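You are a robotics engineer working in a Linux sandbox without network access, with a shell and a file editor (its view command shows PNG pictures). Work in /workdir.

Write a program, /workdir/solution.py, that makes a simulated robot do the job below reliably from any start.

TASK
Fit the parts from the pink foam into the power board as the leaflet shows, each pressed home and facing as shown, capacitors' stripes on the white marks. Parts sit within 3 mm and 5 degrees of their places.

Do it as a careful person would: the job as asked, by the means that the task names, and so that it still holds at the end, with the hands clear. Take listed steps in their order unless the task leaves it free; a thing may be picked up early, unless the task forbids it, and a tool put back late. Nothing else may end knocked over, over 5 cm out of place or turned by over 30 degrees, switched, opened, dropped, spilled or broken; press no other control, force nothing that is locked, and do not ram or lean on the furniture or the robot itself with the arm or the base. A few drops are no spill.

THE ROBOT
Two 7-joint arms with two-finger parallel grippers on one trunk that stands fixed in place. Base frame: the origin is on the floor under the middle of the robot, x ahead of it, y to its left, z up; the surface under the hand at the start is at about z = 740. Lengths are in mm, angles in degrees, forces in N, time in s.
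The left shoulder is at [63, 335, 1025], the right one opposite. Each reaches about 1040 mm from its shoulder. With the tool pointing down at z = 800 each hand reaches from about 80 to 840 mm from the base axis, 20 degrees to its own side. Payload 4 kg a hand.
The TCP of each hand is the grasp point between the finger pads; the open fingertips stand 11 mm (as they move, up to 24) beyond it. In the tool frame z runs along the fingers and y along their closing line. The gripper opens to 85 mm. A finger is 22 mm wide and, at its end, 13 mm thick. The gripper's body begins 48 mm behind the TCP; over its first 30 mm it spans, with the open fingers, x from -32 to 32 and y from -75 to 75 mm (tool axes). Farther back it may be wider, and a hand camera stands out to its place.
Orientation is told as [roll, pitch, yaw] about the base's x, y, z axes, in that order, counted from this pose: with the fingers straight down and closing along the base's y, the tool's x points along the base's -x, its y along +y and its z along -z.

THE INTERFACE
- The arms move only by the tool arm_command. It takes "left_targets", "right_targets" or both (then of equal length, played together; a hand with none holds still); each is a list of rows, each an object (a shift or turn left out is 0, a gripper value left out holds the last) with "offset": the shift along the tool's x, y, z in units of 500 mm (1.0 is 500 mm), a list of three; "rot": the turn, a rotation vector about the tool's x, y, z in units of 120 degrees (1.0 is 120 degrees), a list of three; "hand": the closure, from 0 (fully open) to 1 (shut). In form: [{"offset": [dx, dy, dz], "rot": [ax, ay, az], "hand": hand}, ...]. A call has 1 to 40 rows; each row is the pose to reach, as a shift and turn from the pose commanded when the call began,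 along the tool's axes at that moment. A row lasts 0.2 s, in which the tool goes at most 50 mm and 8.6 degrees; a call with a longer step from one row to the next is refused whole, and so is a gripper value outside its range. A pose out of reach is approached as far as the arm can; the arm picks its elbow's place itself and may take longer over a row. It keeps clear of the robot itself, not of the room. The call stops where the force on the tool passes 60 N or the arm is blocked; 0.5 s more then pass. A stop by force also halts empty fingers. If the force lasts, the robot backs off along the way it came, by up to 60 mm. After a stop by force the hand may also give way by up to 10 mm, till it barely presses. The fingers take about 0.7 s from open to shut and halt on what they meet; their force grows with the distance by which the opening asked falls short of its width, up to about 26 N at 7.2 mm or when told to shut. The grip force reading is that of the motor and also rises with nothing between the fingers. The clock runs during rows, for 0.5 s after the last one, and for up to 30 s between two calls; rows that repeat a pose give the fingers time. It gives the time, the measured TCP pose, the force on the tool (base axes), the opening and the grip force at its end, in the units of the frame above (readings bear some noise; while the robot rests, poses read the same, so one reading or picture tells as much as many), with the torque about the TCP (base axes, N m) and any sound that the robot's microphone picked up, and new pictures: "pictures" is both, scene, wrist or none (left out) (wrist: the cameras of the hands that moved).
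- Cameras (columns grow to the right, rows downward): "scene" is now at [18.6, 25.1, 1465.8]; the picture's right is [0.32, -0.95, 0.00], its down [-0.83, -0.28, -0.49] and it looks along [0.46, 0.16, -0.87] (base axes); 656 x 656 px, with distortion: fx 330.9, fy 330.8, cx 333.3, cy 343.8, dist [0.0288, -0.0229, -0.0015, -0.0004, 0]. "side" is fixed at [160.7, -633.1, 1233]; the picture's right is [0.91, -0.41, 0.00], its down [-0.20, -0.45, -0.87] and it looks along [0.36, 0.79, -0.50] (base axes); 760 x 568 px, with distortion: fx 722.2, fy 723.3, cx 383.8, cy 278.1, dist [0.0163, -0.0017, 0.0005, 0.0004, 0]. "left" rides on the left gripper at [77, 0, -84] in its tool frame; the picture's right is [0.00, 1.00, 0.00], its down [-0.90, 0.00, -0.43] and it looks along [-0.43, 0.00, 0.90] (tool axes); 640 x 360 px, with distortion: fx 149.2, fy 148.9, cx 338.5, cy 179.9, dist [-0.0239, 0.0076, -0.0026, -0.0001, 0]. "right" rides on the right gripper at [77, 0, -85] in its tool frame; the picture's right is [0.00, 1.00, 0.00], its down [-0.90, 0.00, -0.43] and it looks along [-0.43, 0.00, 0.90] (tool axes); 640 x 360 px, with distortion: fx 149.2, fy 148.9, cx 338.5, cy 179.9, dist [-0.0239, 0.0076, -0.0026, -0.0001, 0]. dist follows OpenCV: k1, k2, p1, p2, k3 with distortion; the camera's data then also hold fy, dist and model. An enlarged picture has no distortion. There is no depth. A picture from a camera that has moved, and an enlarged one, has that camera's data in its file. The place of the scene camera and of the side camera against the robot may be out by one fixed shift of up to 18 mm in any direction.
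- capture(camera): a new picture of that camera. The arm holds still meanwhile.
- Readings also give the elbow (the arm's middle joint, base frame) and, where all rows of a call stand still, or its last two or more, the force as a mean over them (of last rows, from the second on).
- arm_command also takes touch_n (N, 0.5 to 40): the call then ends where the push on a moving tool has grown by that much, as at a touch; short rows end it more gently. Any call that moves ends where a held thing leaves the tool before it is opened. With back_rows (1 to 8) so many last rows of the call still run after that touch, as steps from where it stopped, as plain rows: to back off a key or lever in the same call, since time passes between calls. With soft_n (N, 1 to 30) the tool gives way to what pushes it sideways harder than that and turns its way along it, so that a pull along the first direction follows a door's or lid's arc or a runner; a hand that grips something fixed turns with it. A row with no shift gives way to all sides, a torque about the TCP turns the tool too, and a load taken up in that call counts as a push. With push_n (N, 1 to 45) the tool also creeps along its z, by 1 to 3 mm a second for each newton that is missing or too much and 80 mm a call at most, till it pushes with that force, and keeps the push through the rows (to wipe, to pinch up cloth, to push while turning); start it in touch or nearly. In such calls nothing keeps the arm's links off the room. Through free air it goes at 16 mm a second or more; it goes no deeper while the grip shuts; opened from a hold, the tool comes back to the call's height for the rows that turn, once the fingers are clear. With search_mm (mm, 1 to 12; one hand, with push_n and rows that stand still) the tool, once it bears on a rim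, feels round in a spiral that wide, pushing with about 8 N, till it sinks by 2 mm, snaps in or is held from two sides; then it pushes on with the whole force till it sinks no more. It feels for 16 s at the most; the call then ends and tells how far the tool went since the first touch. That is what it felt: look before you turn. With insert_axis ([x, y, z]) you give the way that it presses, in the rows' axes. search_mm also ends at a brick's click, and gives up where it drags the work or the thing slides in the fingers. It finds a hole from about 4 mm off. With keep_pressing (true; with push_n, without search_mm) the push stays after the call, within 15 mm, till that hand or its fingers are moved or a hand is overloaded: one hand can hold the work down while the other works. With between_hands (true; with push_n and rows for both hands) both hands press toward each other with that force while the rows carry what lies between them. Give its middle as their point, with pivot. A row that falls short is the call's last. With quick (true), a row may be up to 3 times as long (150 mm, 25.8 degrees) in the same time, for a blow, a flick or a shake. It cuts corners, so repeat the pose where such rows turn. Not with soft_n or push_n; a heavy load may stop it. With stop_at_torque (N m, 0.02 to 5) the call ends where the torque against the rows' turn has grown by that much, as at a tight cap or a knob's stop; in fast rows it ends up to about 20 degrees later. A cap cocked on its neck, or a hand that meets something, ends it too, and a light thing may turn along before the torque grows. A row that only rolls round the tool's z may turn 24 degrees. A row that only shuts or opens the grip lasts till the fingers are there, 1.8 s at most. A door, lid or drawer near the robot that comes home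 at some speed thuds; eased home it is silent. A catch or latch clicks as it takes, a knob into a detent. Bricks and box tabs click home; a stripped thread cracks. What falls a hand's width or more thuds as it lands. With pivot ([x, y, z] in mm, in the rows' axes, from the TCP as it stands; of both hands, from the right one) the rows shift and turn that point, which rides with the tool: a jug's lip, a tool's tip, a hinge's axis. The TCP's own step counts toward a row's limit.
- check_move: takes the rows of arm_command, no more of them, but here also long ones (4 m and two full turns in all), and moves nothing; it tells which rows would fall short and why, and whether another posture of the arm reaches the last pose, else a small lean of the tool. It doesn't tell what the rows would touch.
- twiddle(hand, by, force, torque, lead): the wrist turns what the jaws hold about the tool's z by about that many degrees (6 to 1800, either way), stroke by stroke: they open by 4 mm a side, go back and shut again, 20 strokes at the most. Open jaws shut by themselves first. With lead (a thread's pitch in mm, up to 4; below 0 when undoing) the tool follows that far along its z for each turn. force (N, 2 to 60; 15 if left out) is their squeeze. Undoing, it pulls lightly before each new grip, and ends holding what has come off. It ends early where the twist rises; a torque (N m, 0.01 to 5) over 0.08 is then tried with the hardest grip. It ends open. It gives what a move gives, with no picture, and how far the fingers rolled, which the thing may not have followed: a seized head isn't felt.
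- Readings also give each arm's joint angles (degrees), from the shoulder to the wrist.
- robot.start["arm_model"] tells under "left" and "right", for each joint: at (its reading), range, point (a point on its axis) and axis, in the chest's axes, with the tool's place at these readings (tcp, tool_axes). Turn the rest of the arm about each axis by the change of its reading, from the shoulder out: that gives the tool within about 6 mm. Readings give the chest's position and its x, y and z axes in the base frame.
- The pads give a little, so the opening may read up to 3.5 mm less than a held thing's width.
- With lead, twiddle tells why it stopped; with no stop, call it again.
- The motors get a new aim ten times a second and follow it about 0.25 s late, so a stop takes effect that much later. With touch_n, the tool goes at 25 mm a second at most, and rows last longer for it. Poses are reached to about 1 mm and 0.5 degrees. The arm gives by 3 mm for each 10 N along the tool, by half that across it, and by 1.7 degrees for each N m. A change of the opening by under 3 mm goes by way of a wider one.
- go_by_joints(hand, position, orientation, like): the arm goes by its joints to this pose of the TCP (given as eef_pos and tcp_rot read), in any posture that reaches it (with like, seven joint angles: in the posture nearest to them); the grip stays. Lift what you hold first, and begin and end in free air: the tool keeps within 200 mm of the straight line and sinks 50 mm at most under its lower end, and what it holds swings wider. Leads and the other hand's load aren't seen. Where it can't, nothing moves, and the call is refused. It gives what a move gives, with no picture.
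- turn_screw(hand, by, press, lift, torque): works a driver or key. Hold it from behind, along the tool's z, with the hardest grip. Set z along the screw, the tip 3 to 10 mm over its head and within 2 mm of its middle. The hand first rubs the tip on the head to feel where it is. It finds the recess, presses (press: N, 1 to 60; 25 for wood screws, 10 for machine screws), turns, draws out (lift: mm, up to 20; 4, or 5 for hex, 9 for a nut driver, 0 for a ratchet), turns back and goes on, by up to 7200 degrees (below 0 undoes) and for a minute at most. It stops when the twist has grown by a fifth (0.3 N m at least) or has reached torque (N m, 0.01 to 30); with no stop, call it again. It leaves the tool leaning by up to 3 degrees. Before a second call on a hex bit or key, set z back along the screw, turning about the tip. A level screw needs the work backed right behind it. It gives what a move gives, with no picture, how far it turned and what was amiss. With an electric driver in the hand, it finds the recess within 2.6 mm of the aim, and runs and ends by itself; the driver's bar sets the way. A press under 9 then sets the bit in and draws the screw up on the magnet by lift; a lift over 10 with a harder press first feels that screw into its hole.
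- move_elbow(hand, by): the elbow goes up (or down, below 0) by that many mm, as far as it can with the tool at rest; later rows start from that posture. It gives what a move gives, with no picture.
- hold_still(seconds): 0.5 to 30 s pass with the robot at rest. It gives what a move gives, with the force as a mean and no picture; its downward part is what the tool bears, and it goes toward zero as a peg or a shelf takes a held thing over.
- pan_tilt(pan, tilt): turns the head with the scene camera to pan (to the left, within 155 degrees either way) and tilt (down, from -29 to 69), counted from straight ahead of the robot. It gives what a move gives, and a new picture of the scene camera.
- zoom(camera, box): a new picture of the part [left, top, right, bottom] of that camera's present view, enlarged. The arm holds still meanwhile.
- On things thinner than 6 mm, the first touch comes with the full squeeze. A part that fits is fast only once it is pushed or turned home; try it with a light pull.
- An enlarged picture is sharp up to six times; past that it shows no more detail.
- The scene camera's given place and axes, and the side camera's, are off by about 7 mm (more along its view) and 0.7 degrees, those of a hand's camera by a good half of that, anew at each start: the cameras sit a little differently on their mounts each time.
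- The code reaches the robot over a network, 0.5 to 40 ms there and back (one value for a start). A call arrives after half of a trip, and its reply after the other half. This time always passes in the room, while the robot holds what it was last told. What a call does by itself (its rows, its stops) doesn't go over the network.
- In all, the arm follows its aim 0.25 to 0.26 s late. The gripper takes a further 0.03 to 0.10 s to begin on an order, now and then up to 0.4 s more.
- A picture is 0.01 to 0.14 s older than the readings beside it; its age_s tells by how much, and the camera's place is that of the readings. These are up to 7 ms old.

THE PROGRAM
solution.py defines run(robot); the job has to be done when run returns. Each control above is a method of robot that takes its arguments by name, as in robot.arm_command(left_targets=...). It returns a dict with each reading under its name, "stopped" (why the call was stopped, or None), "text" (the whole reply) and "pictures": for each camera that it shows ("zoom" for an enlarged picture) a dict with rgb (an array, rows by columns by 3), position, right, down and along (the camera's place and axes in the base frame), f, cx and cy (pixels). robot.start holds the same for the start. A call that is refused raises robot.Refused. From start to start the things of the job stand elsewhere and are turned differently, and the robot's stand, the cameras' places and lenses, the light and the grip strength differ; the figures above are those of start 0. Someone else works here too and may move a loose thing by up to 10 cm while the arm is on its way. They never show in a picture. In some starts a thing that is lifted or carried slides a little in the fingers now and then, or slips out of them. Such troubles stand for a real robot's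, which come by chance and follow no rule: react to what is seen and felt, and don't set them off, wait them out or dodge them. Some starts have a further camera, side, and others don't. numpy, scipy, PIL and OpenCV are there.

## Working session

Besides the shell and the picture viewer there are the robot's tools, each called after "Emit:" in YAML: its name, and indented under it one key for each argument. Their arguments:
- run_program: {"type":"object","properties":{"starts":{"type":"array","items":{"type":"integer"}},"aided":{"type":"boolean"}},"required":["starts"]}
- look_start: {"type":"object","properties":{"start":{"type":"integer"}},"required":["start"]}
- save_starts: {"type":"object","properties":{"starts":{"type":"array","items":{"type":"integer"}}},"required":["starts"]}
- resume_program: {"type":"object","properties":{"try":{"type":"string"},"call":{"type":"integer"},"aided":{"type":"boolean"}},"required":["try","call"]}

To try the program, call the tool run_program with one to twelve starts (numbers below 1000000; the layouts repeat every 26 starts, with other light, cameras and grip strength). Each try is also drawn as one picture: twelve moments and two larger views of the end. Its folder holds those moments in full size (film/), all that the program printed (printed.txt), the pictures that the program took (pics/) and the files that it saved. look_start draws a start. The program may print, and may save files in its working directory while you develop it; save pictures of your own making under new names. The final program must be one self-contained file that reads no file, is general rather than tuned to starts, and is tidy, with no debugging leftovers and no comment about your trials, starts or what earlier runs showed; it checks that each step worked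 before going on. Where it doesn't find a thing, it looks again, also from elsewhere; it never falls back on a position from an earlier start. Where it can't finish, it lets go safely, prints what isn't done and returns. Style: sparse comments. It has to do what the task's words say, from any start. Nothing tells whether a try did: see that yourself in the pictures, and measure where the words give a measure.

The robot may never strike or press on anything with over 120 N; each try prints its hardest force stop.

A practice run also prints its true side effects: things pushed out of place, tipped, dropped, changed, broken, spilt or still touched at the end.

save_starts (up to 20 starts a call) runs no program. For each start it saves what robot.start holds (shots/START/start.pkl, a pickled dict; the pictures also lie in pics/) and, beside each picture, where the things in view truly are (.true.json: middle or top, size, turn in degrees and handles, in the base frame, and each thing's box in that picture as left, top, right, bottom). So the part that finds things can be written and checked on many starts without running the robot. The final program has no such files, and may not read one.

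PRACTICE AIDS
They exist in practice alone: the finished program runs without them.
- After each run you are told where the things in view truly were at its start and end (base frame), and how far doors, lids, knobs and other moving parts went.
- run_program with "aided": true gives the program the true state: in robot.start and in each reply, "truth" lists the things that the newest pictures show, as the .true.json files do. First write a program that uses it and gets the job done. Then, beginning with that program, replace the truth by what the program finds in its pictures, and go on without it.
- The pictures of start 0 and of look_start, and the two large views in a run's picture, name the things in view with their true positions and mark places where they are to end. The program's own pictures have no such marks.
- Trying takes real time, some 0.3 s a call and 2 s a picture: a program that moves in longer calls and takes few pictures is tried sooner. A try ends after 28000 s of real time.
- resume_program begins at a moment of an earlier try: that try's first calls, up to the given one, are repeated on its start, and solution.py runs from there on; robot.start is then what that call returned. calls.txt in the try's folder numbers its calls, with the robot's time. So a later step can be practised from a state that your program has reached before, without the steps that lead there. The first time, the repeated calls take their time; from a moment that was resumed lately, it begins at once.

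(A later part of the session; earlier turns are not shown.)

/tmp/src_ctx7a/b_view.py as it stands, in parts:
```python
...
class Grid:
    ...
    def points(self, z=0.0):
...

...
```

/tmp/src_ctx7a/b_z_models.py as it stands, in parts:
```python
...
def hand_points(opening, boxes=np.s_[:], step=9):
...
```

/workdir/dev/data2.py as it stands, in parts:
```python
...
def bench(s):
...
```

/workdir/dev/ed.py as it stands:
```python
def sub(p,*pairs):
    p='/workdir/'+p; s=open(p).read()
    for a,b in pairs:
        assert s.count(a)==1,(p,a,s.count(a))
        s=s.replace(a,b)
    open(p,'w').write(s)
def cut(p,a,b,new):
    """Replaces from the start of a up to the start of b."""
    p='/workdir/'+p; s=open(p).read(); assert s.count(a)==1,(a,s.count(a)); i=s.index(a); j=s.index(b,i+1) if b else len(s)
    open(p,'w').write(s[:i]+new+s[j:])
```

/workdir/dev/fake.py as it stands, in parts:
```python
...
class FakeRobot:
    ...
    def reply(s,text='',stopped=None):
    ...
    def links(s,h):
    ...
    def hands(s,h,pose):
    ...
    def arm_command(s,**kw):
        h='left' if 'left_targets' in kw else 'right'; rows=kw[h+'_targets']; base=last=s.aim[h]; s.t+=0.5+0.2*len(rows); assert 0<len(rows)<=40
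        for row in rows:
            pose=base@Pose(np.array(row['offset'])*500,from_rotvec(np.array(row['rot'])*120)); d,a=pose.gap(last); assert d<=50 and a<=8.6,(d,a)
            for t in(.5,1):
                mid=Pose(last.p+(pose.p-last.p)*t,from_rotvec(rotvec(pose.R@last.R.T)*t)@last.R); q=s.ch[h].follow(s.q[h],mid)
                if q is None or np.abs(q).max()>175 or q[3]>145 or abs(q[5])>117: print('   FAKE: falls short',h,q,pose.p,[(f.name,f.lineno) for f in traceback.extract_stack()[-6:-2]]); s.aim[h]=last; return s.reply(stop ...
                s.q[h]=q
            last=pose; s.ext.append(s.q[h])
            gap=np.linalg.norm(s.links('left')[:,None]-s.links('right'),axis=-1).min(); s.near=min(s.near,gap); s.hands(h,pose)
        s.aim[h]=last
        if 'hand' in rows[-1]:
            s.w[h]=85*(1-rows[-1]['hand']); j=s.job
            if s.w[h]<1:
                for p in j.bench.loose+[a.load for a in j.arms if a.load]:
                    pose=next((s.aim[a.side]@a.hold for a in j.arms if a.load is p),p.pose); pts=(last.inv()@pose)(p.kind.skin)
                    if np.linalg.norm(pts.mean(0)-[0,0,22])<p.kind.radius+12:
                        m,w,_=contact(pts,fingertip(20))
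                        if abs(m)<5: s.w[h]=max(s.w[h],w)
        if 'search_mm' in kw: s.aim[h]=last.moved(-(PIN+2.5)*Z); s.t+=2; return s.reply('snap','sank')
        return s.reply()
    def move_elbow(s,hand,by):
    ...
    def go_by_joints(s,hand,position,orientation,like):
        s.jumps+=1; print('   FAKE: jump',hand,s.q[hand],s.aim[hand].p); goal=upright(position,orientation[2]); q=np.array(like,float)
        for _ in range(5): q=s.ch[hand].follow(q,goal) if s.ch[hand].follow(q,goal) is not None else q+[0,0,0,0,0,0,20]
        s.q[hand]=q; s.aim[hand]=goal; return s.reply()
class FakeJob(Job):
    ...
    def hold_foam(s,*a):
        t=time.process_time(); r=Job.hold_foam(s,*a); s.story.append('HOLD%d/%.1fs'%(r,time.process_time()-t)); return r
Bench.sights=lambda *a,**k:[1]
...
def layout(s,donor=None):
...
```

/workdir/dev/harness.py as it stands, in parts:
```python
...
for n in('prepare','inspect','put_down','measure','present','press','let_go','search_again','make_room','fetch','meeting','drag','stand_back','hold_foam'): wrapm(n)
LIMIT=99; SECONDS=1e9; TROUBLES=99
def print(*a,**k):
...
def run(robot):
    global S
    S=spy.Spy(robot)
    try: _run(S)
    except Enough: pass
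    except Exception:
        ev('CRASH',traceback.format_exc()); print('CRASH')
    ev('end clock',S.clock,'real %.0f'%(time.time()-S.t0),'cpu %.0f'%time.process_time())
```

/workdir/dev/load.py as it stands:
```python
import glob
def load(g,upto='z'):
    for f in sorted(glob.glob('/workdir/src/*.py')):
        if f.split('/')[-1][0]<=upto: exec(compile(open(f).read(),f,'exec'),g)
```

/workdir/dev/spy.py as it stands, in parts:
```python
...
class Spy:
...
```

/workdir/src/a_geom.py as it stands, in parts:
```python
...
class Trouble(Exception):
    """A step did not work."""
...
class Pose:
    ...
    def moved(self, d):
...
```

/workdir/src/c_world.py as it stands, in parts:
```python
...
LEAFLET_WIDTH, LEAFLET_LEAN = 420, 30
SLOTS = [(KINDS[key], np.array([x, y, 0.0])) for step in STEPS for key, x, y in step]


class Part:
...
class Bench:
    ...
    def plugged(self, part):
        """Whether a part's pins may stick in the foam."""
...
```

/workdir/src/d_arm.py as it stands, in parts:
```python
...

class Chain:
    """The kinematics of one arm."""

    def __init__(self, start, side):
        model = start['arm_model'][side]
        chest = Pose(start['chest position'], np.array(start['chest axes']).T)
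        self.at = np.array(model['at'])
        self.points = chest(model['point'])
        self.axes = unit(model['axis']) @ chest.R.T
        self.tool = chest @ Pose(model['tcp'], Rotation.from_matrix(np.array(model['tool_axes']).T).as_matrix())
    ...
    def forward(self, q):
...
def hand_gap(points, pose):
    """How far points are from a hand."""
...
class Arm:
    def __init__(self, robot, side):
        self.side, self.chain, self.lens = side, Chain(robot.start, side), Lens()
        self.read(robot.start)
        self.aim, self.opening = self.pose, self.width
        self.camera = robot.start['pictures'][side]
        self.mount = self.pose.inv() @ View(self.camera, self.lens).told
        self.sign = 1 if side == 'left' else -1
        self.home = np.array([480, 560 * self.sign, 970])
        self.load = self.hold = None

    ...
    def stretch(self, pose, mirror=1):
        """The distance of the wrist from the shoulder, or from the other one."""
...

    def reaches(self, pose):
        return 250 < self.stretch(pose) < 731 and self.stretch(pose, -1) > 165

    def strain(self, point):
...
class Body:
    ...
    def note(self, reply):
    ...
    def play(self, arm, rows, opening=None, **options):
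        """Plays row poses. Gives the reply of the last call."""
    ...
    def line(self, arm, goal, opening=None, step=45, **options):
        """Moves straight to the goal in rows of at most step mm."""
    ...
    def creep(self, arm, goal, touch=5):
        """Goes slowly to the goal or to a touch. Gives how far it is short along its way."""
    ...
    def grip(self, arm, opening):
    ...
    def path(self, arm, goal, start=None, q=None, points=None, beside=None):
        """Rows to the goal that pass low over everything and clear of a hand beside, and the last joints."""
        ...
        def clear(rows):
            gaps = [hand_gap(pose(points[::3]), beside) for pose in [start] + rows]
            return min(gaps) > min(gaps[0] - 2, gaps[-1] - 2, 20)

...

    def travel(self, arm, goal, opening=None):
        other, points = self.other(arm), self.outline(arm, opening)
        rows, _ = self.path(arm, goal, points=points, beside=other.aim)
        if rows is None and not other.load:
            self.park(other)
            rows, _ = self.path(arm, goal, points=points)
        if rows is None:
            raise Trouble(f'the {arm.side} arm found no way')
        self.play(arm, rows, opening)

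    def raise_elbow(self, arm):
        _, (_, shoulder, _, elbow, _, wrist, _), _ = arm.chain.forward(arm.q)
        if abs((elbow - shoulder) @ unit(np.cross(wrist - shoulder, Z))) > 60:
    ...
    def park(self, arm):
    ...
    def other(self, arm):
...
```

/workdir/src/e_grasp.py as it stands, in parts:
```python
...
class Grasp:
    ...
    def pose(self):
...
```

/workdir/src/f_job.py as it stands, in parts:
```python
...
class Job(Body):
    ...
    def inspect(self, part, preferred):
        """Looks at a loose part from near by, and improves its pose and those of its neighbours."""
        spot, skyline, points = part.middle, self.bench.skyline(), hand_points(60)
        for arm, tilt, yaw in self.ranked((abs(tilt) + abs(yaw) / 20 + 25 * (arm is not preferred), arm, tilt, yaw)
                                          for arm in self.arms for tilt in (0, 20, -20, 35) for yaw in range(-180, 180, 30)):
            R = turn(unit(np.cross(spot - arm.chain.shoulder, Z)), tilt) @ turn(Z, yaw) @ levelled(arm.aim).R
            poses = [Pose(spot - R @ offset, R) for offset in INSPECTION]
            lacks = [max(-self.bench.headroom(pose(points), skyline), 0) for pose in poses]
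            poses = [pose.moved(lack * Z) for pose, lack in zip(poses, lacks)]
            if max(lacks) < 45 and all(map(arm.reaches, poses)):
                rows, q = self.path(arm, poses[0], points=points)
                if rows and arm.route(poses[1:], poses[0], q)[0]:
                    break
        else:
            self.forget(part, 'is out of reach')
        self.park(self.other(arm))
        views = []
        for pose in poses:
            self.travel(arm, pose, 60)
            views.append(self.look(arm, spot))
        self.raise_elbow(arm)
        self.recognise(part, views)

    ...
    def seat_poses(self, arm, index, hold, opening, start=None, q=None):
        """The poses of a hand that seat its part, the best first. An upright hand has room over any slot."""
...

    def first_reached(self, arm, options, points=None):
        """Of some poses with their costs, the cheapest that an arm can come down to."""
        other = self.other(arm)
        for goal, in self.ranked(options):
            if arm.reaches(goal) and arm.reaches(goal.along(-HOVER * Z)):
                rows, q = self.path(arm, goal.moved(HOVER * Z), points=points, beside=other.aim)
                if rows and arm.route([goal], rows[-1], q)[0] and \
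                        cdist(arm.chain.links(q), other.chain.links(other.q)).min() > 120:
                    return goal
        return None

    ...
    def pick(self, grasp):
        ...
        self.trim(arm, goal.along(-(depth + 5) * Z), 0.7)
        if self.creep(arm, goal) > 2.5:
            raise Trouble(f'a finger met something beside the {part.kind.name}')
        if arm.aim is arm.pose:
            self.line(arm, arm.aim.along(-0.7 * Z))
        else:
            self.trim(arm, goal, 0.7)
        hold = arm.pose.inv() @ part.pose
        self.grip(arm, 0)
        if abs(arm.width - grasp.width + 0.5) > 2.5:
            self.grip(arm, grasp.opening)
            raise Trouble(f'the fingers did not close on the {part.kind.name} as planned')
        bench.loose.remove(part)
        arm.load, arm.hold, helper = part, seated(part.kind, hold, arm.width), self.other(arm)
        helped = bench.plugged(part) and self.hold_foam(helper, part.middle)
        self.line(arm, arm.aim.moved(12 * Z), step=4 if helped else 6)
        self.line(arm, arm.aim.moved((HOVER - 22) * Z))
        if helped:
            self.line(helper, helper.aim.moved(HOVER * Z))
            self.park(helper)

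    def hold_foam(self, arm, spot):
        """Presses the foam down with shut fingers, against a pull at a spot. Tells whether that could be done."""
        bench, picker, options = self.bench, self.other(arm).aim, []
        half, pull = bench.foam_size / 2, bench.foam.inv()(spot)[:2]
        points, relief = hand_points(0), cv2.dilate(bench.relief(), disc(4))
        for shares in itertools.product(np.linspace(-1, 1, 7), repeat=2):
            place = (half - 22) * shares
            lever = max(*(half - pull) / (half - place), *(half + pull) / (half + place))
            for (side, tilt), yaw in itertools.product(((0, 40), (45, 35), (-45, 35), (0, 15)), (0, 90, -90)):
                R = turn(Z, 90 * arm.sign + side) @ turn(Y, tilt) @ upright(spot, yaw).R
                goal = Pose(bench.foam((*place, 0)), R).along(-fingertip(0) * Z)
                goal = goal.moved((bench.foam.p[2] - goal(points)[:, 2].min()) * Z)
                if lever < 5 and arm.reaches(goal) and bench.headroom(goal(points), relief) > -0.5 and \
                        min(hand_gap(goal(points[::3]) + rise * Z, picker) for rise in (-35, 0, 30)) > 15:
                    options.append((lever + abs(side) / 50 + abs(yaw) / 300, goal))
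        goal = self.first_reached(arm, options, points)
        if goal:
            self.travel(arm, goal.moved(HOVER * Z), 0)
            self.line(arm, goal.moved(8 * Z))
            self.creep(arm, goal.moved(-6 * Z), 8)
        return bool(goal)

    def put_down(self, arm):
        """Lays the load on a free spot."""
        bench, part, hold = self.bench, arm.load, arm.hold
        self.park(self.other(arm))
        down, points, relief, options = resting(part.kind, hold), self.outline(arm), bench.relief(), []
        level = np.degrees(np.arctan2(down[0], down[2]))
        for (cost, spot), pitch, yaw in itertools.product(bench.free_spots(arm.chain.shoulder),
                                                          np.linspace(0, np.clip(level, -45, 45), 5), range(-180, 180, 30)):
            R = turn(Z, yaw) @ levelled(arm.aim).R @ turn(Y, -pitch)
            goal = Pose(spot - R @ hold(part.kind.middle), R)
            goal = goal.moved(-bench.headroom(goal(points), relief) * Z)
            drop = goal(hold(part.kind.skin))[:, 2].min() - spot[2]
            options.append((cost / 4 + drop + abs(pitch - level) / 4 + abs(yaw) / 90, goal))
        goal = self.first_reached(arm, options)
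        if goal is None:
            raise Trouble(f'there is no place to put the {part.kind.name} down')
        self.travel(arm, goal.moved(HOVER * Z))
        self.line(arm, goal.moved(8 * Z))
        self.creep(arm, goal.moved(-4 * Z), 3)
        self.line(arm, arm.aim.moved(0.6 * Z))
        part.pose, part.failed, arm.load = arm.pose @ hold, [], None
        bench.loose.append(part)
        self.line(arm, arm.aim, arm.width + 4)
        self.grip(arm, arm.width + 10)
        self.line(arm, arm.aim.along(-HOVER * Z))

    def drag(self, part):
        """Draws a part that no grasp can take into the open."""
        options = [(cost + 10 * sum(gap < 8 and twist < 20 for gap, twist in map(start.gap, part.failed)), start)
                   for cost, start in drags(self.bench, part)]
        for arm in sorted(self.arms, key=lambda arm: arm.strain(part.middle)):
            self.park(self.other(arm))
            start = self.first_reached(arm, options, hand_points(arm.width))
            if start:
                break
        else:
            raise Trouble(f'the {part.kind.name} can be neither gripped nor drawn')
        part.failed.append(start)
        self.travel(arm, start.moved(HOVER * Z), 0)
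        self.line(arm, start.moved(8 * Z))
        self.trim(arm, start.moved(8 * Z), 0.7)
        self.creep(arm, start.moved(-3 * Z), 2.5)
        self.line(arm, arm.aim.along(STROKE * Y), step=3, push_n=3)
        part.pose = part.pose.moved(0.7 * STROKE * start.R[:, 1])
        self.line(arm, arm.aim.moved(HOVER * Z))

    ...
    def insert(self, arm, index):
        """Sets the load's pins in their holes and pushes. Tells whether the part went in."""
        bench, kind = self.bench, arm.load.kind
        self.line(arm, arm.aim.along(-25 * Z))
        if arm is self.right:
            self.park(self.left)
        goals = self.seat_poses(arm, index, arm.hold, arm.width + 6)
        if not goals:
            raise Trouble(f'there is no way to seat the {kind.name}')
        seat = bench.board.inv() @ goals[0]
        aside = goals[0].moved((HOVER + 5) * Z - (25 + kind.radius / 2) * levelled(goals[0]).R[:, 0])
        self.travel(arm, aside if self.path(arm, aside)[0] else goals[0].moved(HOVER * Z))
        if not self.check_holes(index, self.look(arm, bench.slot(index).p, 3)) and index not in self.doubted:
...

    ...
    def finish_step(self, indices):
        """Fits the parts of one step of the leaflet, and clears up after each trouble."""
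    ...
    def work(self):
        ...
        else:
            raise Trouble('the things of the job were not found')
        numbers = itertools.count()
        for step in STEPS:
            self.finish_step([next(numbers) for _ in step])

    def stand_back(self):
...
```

```bash
cd /workdir/dev && python3 - <<'E'
from ed import *
sub('src/d_arm.py',("gaps = [hand_gap(pose(points[::3]), beside) for pose in [start] + rows]","gaps = [hand_gap(pose(points), beside) for pose in [start] + rows]"),
("""            raise Trouble(f'the {arm.side} arm found no way')
        self.play(arm, rows, opening)
""","""            raise Trouble(f'the {arm.side} arm found no way')
        back = rows[::-1] + [arm.aim]
        self.play(arm, rows, opening)
        return back
"""),
("""    def travel(self, arm, goal, opening=None):
""","""    def travel(self, arm, goal, opening=None):
        \"\"\"Goes to the goal over everything. Gives the rows that lead back.\"\"\"
"""))
sub('src/f_job.py',("""        helped = bench.plugged(part) and self.hold_foam(helper, part.middle)
        self.line(arm, arm.aim.moved(12 * Z), step=4 if helped else 6)
        self.line(arm, arm.aim.moved((HOVER - 22) * Z))
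        if helped:
            self.line(helper, helper.aim.moved(HOVER * Z))
            self.park(helper)
""","""        way_back = bench.plugged(part) and self.hold_foam(helper, part.middle)
        self.line(arm, arm.aim.moved(12 * Z), step=4 if way_back else 6)
        self.line(arm, arm.aim.moved((HOVER - 22) * Z))
        if way_back:
            self.line(helper, way_back[0])
            self.play(helper, way_back)
"""),
("against a pull at a spot. Tells whether that could be done.","against a pull at a spot. Gives the hand's way back, or None."),
("min(hand_gap(goal(points[::3]) + rise * Z, picker) for rise in (-35, 0, 30)) > 15","min(hand_gap(goal(points) + rise * Z, picker) for rise in (-35, 0, HOVER)) > 15"),
("""        if goal:
            self.travel(arm, goal.moved(HOVER * Z), 0)
            self.line(arm, goal.moved(8 * Z))
            self.creep(arm, goal.moved(-6 * Z), 8)
        return bool(goal)
""","""        if goal is None:
            return None
        way_back = self.travel(arm, goal.moved(HOVER * Z), 0)
        self.line(arm, goal.moved(8 * Z))
        self.creep(arm, goal.moved(-6 * Z), 8)
        return way_back
"""))
sub('dev/fake.py',("'HOLD%d/%.1fs'%(r,","'HOLD%d/%.1fs'%(bool(r),"),
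("s.near=min(s.near,gap); s.hands(h,pose)","""s.hands(h,pose)
            if gap<min(s.near,115): print('   FAKE: links %.0f'%(gap//10*10),h,[f.name for f in traceback.extract_stack()[-7:-2]])
            s.near=min(s.near,gap)"""),
("print('   FAKE: jump',hand,s.q[hand],s.aim[hand].p);","print('   FAKE: jump',hand,s.q[hand],s.aim[hand].p,[f.name for f in traceback.extract_stack()[-5:-2]]);"))
E
./fk 9 10 15 20 21 24
```

```text
1 == 9
1    19 t 1291 cpu 71 arms gap 313 AC:NONE C2:mR4 C2:mR4 AC:gR4 C4:mR3 CX:fL3 CX:mR4 RY:mR6 C3:mL7 C2:mR3 C2:mL3 LF:fL2 T2:fL1 T1:mR4 T1:fL0 C1:gR3
1 == 10
1    views 7 5 6
1    FAKE: links 90 right ['work', 'finish_step', 'fit', 'insert', 'travel']
1    FAKE: links 80 left ['finish_step', 'fit', 'fetch', 'inspect', 'travel']
1    19 t 1162 cpu 74 arms gap 87 AC:gL2 C4:gR3 CX:fL0 CX:mL3 CX:gL2 BD:gL2 C3:mL3 C2:fL1 HOLD0/2.2s C2:gL2 LF:gL1 LF:gL1 T1:fL0 HS:fL0
1 == 15
1    19 t 1278 cpu 92 arms gap 202 HS:mR4 C4:mL6 CX:mL3 BD:fL0 HOLD1/4.5s C3:mL6 T2:fL0 T1:fL0 HS:mL7 C1:fL4 HOLD1/5.6s
1 == 20
1 trying again: there is no way to seat the rectifier
1    FAKE: jump left [  -2.06   33.78  -53.35  116.88 -168.78   -3.16 -152.82] [410.94 -91.55 950.  ] ['fit', 'fetch', 'inspect']
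1    19 t 1294 cpu 74 arms gap 137 AC:mR8 DC:mL6 CX:gR3 CX:gR3 BD:fL2 C3:mL5 LF:mR6 LF:gL1 T2:fL0 T1:fL1 HS:mR4 C1:fR1
1 == 21
1    19 t 1294 cpu 89 arms gap 175 DC:gL3 C4:mL4 BD:fL0 HOLD1/5.1s RY:mL3 C3:mL4 C2:fL2 C2:mL6 LF:fL0 T1:mR3 HOLD1/7.8s T1:fL0
1 == 24
1 trying again: the left arm found no way
1    19 t 1238 cpu 87 arms gap 138 C4:mR4 CX:mR3 CX:gL2 C2:mL3 LF:fL0 HOLD1/4.3s T1:fR1 HS:gL1 C1:fR1
```

```bash
cd /workdir/dev && python3 - <<'E'
from ed import *
sub('dev/fake.py',("print('   FAKE: links %.0f'%(gap//10*10),h,","print('   FAKE: links %.0f'%(gap//10*10),h,np.unravel_index(cdist(s.links('left'),s.links('right')).argmin(),(21,21)),s.aim['left'].p,s.aim['right'].p,pose.p,s.q[h],"))
E
cat > t62.py <<'E'
from fake import *
job=layout(int(sys.argv[1]))
_fs=Job.let_go
import builtins
def lg(s):
    e=sys.exc_info()
    return _fs(s)
_T=Trouble.__init__
def ini(s,*a):
    _T(s,*a); print('  T',a,[(f.name) for f in traceback.extract_stack()[-6:-1]],[(x.side,x.q.round(),x.aim.p.round(),x.aim.R[:,2]) for x in job.arms], job.story[-3:])
Trouble.__init__=ini
job.work()
E
(OMP_NUM_THREADS=1 python3 t62.py 10 > /tmp/a.txt 2>&1 & (OMP_NUM_THREADS=1 python3 t62.py 20;OMP_NUM_THREADS=1 python3 t62.py 24) > /tmp/b.txt 2>&1; wait); cat /tmp/a.txt /tmp/b.txt | sed 's/np.int64//g; s/array//g; s/  */ /g' | cut -c1-420
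```

```text
 views 7 5 6
 FAKE: links 90 right ((3), (13)) [480. 560. 970.] [ 364.15 -165.1 841.7 ] [213.67 305.07 860.22] [ 82.25 56.75 16.28 50.05 -14.07 74.74 -68.96] ['work', 'finish_step', 'fit', 'insert', 'travel']
 FAKE: links 80 left ((13), (2)) [ 174.19 -151.14 835.93] [ 480. -560. 970.] [ 175.34 -301.13 835.93] [ 70.5 58.34 -23.45 54.61 21.05 70.57 -91.03] ['finish_step', 'fit', 'fetch', 'inspect', 'travel']
 T ('there is no way to seat the rectifier',) ['<module>', 'work', 'finish_step', 'fit', 'insert'] [('left', ([ 3., 61., -27., 119., -106., 67., -102.]), ([ 409., -119., 945.]), ([ 0., -1., 0.])), ('right', ([-51., 62., -27., 111., -48., 78., -37.]), ([ 409., -239., 945.]), ([-0., 1., -0.]))] ['CX:gR3', 'CX:gR3', 'BD:gR2']
trying again: there is no way to seat the rectifier
 FAKE: jump left [ -2.06 33.78 -53.35 116.88 -168.78 -3.16 -152.82] [410.94 -91.55 950. ] ['fit', 'fetch', 'inspect']
 T ('the left arm found no way',) ['fetch', 'pick', 'hold_foam', 'hold_foam', 'travel'] [('left', ([-25., 27., 5., 86., -3., 67., 87.]), ([480., 560., 970.]), ([-0., 0., -1.])), ('right', ([-27., 44., -44., 108., 43., 45., 17.]), ([ 491., -312., 803.]), ([ 0.01, 0.01, -1. ]))] ['HS:gR2', 'HS:gL1', 'C1:fR1']
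trying again: the left arm found no way
```

```bash
cd /workdir && python3 - <<'E'
import cv2,glob,numpy as np
ims=[]
for s in (10,21,9):
    f=sorted(glob.glob(f'shots/{s}/pics/*scene.png'))[0]; ims.append(cv2.resize(cv2.imread(f),(560,560)))
cv2.imwrite('pics/tmp.png',np.hstack(ims))
E
```

```text
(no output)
```

View /workdir/pics/tmp.png

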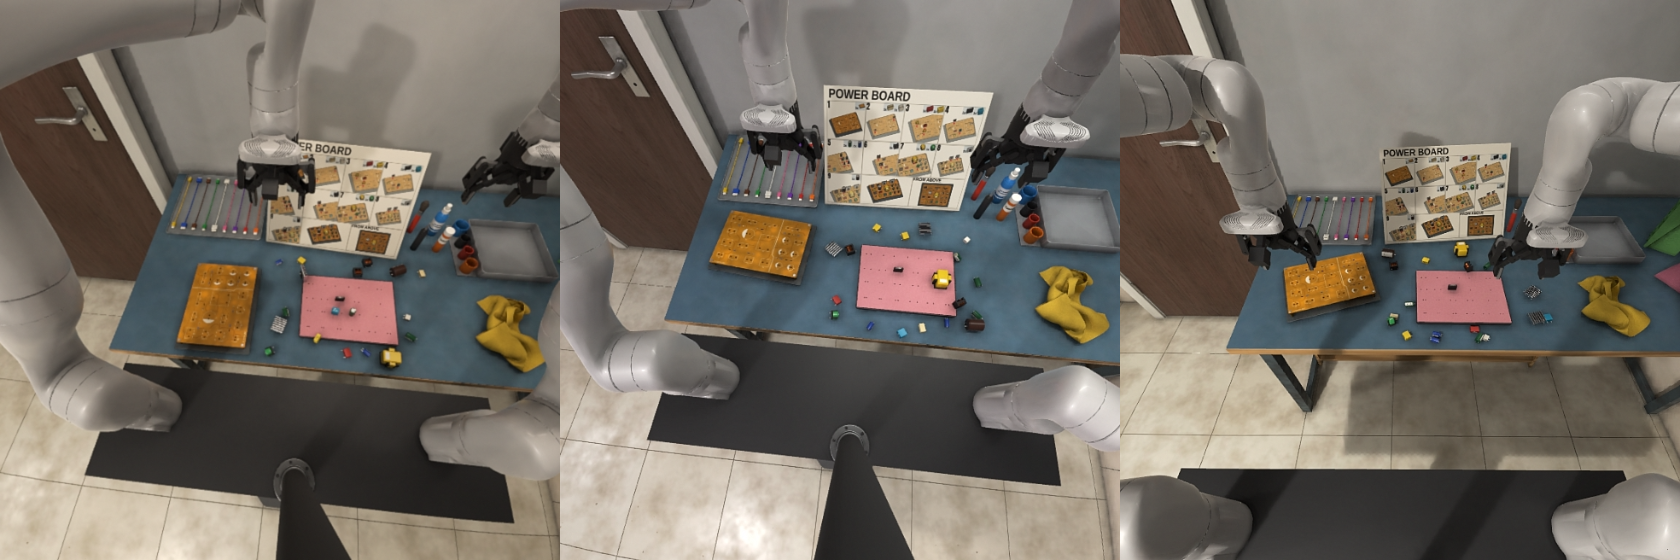

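```bash
cd /workdir/dev && cat > t63.py <<'E'
from fake import *
job=layout(10); L,R=job.arms
qr=np.array([82.25,56.75,16.28,50.05,-14.07,74.74,-68.96])
print(job.bench.board.p, R.stretch(R.chain.forward(qr)[0],-1))
for home in [(480,560,970),(430,610,970),(380,650,970),(300,700,970),(560,620,970),(480,700,970),(400,760,970)]:
    job=layout(10); L,R=job.arms; L.home=np.array(home); job.park(L); job.robot.move_elbow('left',200); job.note(job.robot.reply())
    print(home,L.q.round(),cdist(L.chain.links(L.q),R.chain.links(qr)).min().round())
E
OMP_NUM_THREADS=1 python3 t63.py; grep -n "held up\|blocked" ../runs/016_start*/events.txt | cut -c1-200 | head -20; ls ../shots/*/pics/*side.png | head
```

```text
[347.46 244.09 769.82] 211.6624881739344
(480, 560, 970) [-28.  27.   1.  86.  -0.  67. 148.] 114.0
(430, 610, 970) [-37.  25.   1.  89.  -0.  66. 148.] 128.0
(380, 650, 970) [-43.  23.   3.  92.  -1.  65. 149.] 135.0
(300, 700, 970) [-54.  22.   4.  94.  -2.  64. 149.] 146.0
(560, 620, 970) [-29.  40.   2.  63.  -2.  78. 149.] 105.0
(480, 700, 970) [-41.  37.   1.  67.  -1.  75. 148.] 126.0
(400, 760, 970) [-50.  36.   3.  70.  -2.  74. 149.] 140.0
../runs/016_start10/events.txt:106:#428 TROUBLE in put_down Trouble the left arm was held up: None
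../runs/016_start10/events.txt:107:#428 PRINT trying again: the left arm was held up: None
../runs/016_start10/events.txt:108:#430 TROUBLE in put_down Trouble the left arm was held up: None
../runs/016_start10/events.txt:109:#430 PRINT trying again: the left arm was held up: None
../runs/016_start10/events.txt:110:#432 TROUBLE in put_down Trouble the left arm was held up: None
../runs/016_start10/events.txt:111:#432 PRINT trying again: the left arm was held up: None
../runs/016_start10/events.txt:112:#434 TROUBLE in put_down Trouble the left arm was held up: None
../runs/016_start10/events.txt:113:#434 PRINT trying again: the left arm was held up: None
../runs/016_start10/events.txt:114:#436 TROUBLE in put_down Trouble the left arm was held up: None
../runs/016_start10/events.txt:115:#436 PRINT trying again: the left arm was held up: None
../runs/016_start10/events.txt:116:#438 TROUBLE in put_down Trouble the left arm was held up: None
../runs/016_start10/events.txt:117:#438 PRINT trying again: the left arm was held up: None
../runs/016_start10/events.txt:118:#440 TROUBLE in put_down Trouble the left arm was held up: None
../runs/016_start10/events.txt:119:#440 PRINT trying again: the left arm was held up: None
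../runs/016_start10/events.txt:120:#442 TROUBLE in put_down Trouble the left arm was held up: None
../runs/016_start10/events.txt:121:#442 PRINT trying again: the left arm was held up: None
../runs/016_start10/events.txt:122:#444 TROUBLE in put_down Trouble the left arm was held up: None
../runs/016_start10/events.txt:123:#444 PRINT trying again: the left arm was held up: None
../runs/016_start10/events.txt:124:#446 TROUBLE in put_down Trouble the left arm was held up: None
../runs/016_start10/events.txt:125:#446 PRINT trying again: the left arm was held up: None
../shots/0/pics/000_side.png
../shots/1/pics/000_side.png
../shots/10/pics/000_side.png
../shots/11/pics/000_side.png
../shots/12/pics/000_side.png
../shots/13/pics/000_side.png
../shots/14/pics/000_side.png
../shots/15/pics/000_side.png
../shots/16/pics/000_side.png
../shots/17/pics/000_side.png
```

```bash
cd /workdir/dev && python3 - <<'E'
from ed import *
sub('src/d_arm.py',("self.home = np.array([480, 560 * self.sign, 970])","self.home = np.array(HOMES[side])"),
("""    def reaches(self, pose):
        return 250 < self.stretch(pose) < 731 and self.stretch(pose, -1) > 165
""","""    def reaches(self, pose, gap=165):
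        return 250 < self.stretch(pose) < 731 and self.stretch(pose, -1) > gap
"""),
("""class Chain:
""","""HOMES = {'left': (400, 630, 970), 'right': (480, -560, 970)}


class Chain:
"""))
sub('src/f_job.py',("all(map(arm.reaches, poses))","all(arm.reaches(pose, 225) for pose in poses)"),
("def first_reached(self, arm, options, points=None):","def first_reached(self, arm, options):"),
("self.path(arm, goal.moved(HOVER * Z), points=points, beside=other.aim)","self.path(arm, goal.moved(HOVER * Z), beside=other.aim)"),
("""        goal = self.first_reached(arm, options, points)
""","""        self.grip(arm, 0)
        goal = self.first_reached(arm, options)
"""),
("way_back = self.travel(arm, goal.moved(HOVER * Z), 0)","way_back = self.travel(arm, goal.moved(HOVER * Z))"),
("self.first_reached(arm, options, hand_points(arm.width))","self.first_reached(arm, options)"),
("""        if not goals:
            raise Trouble(f'there is no way to seat""","""        if not goals:
            self.park(arm)
            goals = self.seat_poses(arm, index, arm.hold, arm.width + 6)
        if not goals:
            raise Trouble(f'there is no way to seat"""),
("""        numbers = itertools.count()
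        for step in STEPS:
            self.finish_step([next(numbers) for _ in step])
""","""        for indices in ORDER:
            self.finish_step(indices)
"""))
sub('src/c_world.py',("""for step in STEPS for key, x, y in step]
""","""for step in STEPS for key, x, y in step]
ORDER = np.split(np.arange(len(SLOTS)), np.cumsum([len(step) for step in STEPS[:-1]]))
"""))
sub('dev/harness.py',("""    S=spy.Spy(robot)
""","""    S=spy.Spy(robot)
    start=int(os.getcwd().split('start')[-1])
    if start in FIRST: ORDER[:]=[ORDER[k] for k in FIRST[start]]
"""),("LIMIT=99;","FIRST={}; LIMIT=99;"))
E
sed -i 's/^ORDER = np.split(np.arange(len(SLOTS)), np.cumsum(\[len(step) for step in STEPS\[:-1\]\]))/ORDER = [step.tolist() for step in np.split(np.arange(len(SLOTS)), np.cumsum([len(step) for step in STEPS[:-1]]))]/' ../src/c_world.py; ./fk 10 20 24 21; cat spy.py
```

```text
1 == 10
1    views 7 5 6
1    19 t 1188 cpu 78 arms gap 130 AC:gL2 C4:gR3 CX:fL0 CX:mL3 CX:gL2 BD:gL2 C3:mL3 C2:fL1 HOLD0/2.1s C2:gL2 LF:gL1 LF:gL1 T1:fL0 HS:fL0
1 == 20
1    19 t 1279 cpu 104 arms gap 137 AC:mR8 DC:mL6 CX:gR3 CX:gR3 C3:mL5 LF:mR6 LF:gL1 T2:fL0 T1:fL1 HS:mR4 C1:fR1
1 == 24
1    19 t 1243 cpu 87 arms gap 138 C4:mR4 CX:mR3 CX:gL2 C2:mL3 LF:fL0 HOLD1/4.6s T1:fR1 HS:gL1 C1:fR1 HOLD1/5.9s
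1 == 21
1    19 t 1291 cpu 117 arms gap 179 DC:gL3 C4:mL4 BD:fL0 HOLD1/5.5s RY:mL3 C3:mL4 C2:fL2 C2:mL6 LF:fL0 T1:mR3 HOLD1/16.4s T1:fL0
"""Development wrapper: logs every call."""
import pickle, time, numpy as np
SKIP=('left_','right_','chest','head','clock','left joints','right joints','left pose','right pose')
class Spy:
    def __init__(s,robot):
        s.r=robot; s.start=robot.start; s.Refused=robot.Refused; s.n=0; s.zooms=0; s.clock=0; s.last=''; s.tag=None; s.f=open('log.txt','a'); s.t0=time.time(); s.truth=robot.start.get('truth')
        with open('start.pkl','wb') as f: pickle.dump(robot.start,f)
    def log(s,*a): print(*a,file=s.f,flush=True)
    def __getattr__(s,name):
        fn=getattr(s.r,name)
        def call(**kw):
            try: r=fn(**kw)
            except s.Refused as e:
                s.log('REFUSED',name,e); raise
            s.n+=1; s.truth=r.get('truth',s.truth); s.clock=r.get('clock',s.clock); s.zooms+=name=='zoom'
            rec={k:v for k,v in r.items() if k not in('pictures','text')}
            rec['pics']={c:{k:v for k,v in p.items() if k!='rgb'} for c,p in r['pictures'].items()}
            rec.update(n=s.n,name=name,kw={k:v for k,v in kw.items() if not k.endswith('targets')},tag=s.tag)
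            with open('recs.pkl','ab') as f: pickle.dump(rec,f)
            ex=[l[:110] for l in r['text'].split('\n') if not l.startswith(SKIP)]
            o=''
            for h in('left','right'):
                if h+'_targets' in kw or kw.get('hand')==h:
                    o+=f" {h[0].upper()}{len(kw.get(h+'_targets',[]))} {r[h+'_eef_pos']} {r[h+'_tcp_rot']} F{r.get(h+'_mean force',r[h+'_ft_force'])} w{r[h+'_width']} q{np.round(r[h+'_joint angles']).astype(int)}"
            if name=='zoom': ex=[kw['camera'],s.zooms]
            if 'push_n' in kw: s.last=' '.join(ex)[:170]
            s.log(f"#{s.n} {name[:4]} t={r.get('clock','')} rt={time.time()-s.t0:.0f}",o,{k:v for k,v in kw.items() if k.endswith(('_n','_mm'))} or '',*ex)
            return r
        return call
```

```bash
cd /workdir && cat > solution.py <<'E'
import sys; sys.path.insert(0,'/workdir/dev')
import harness
harness.SECONDS=2700; harness.TROUBLES=8
harness.FIRST={s:[4,5,6,7] for s in (21,15,24,9,3,4)}
run=harness.run
E
cp -r src /tmp/src_ctx8a
```

```text
(no output)
```

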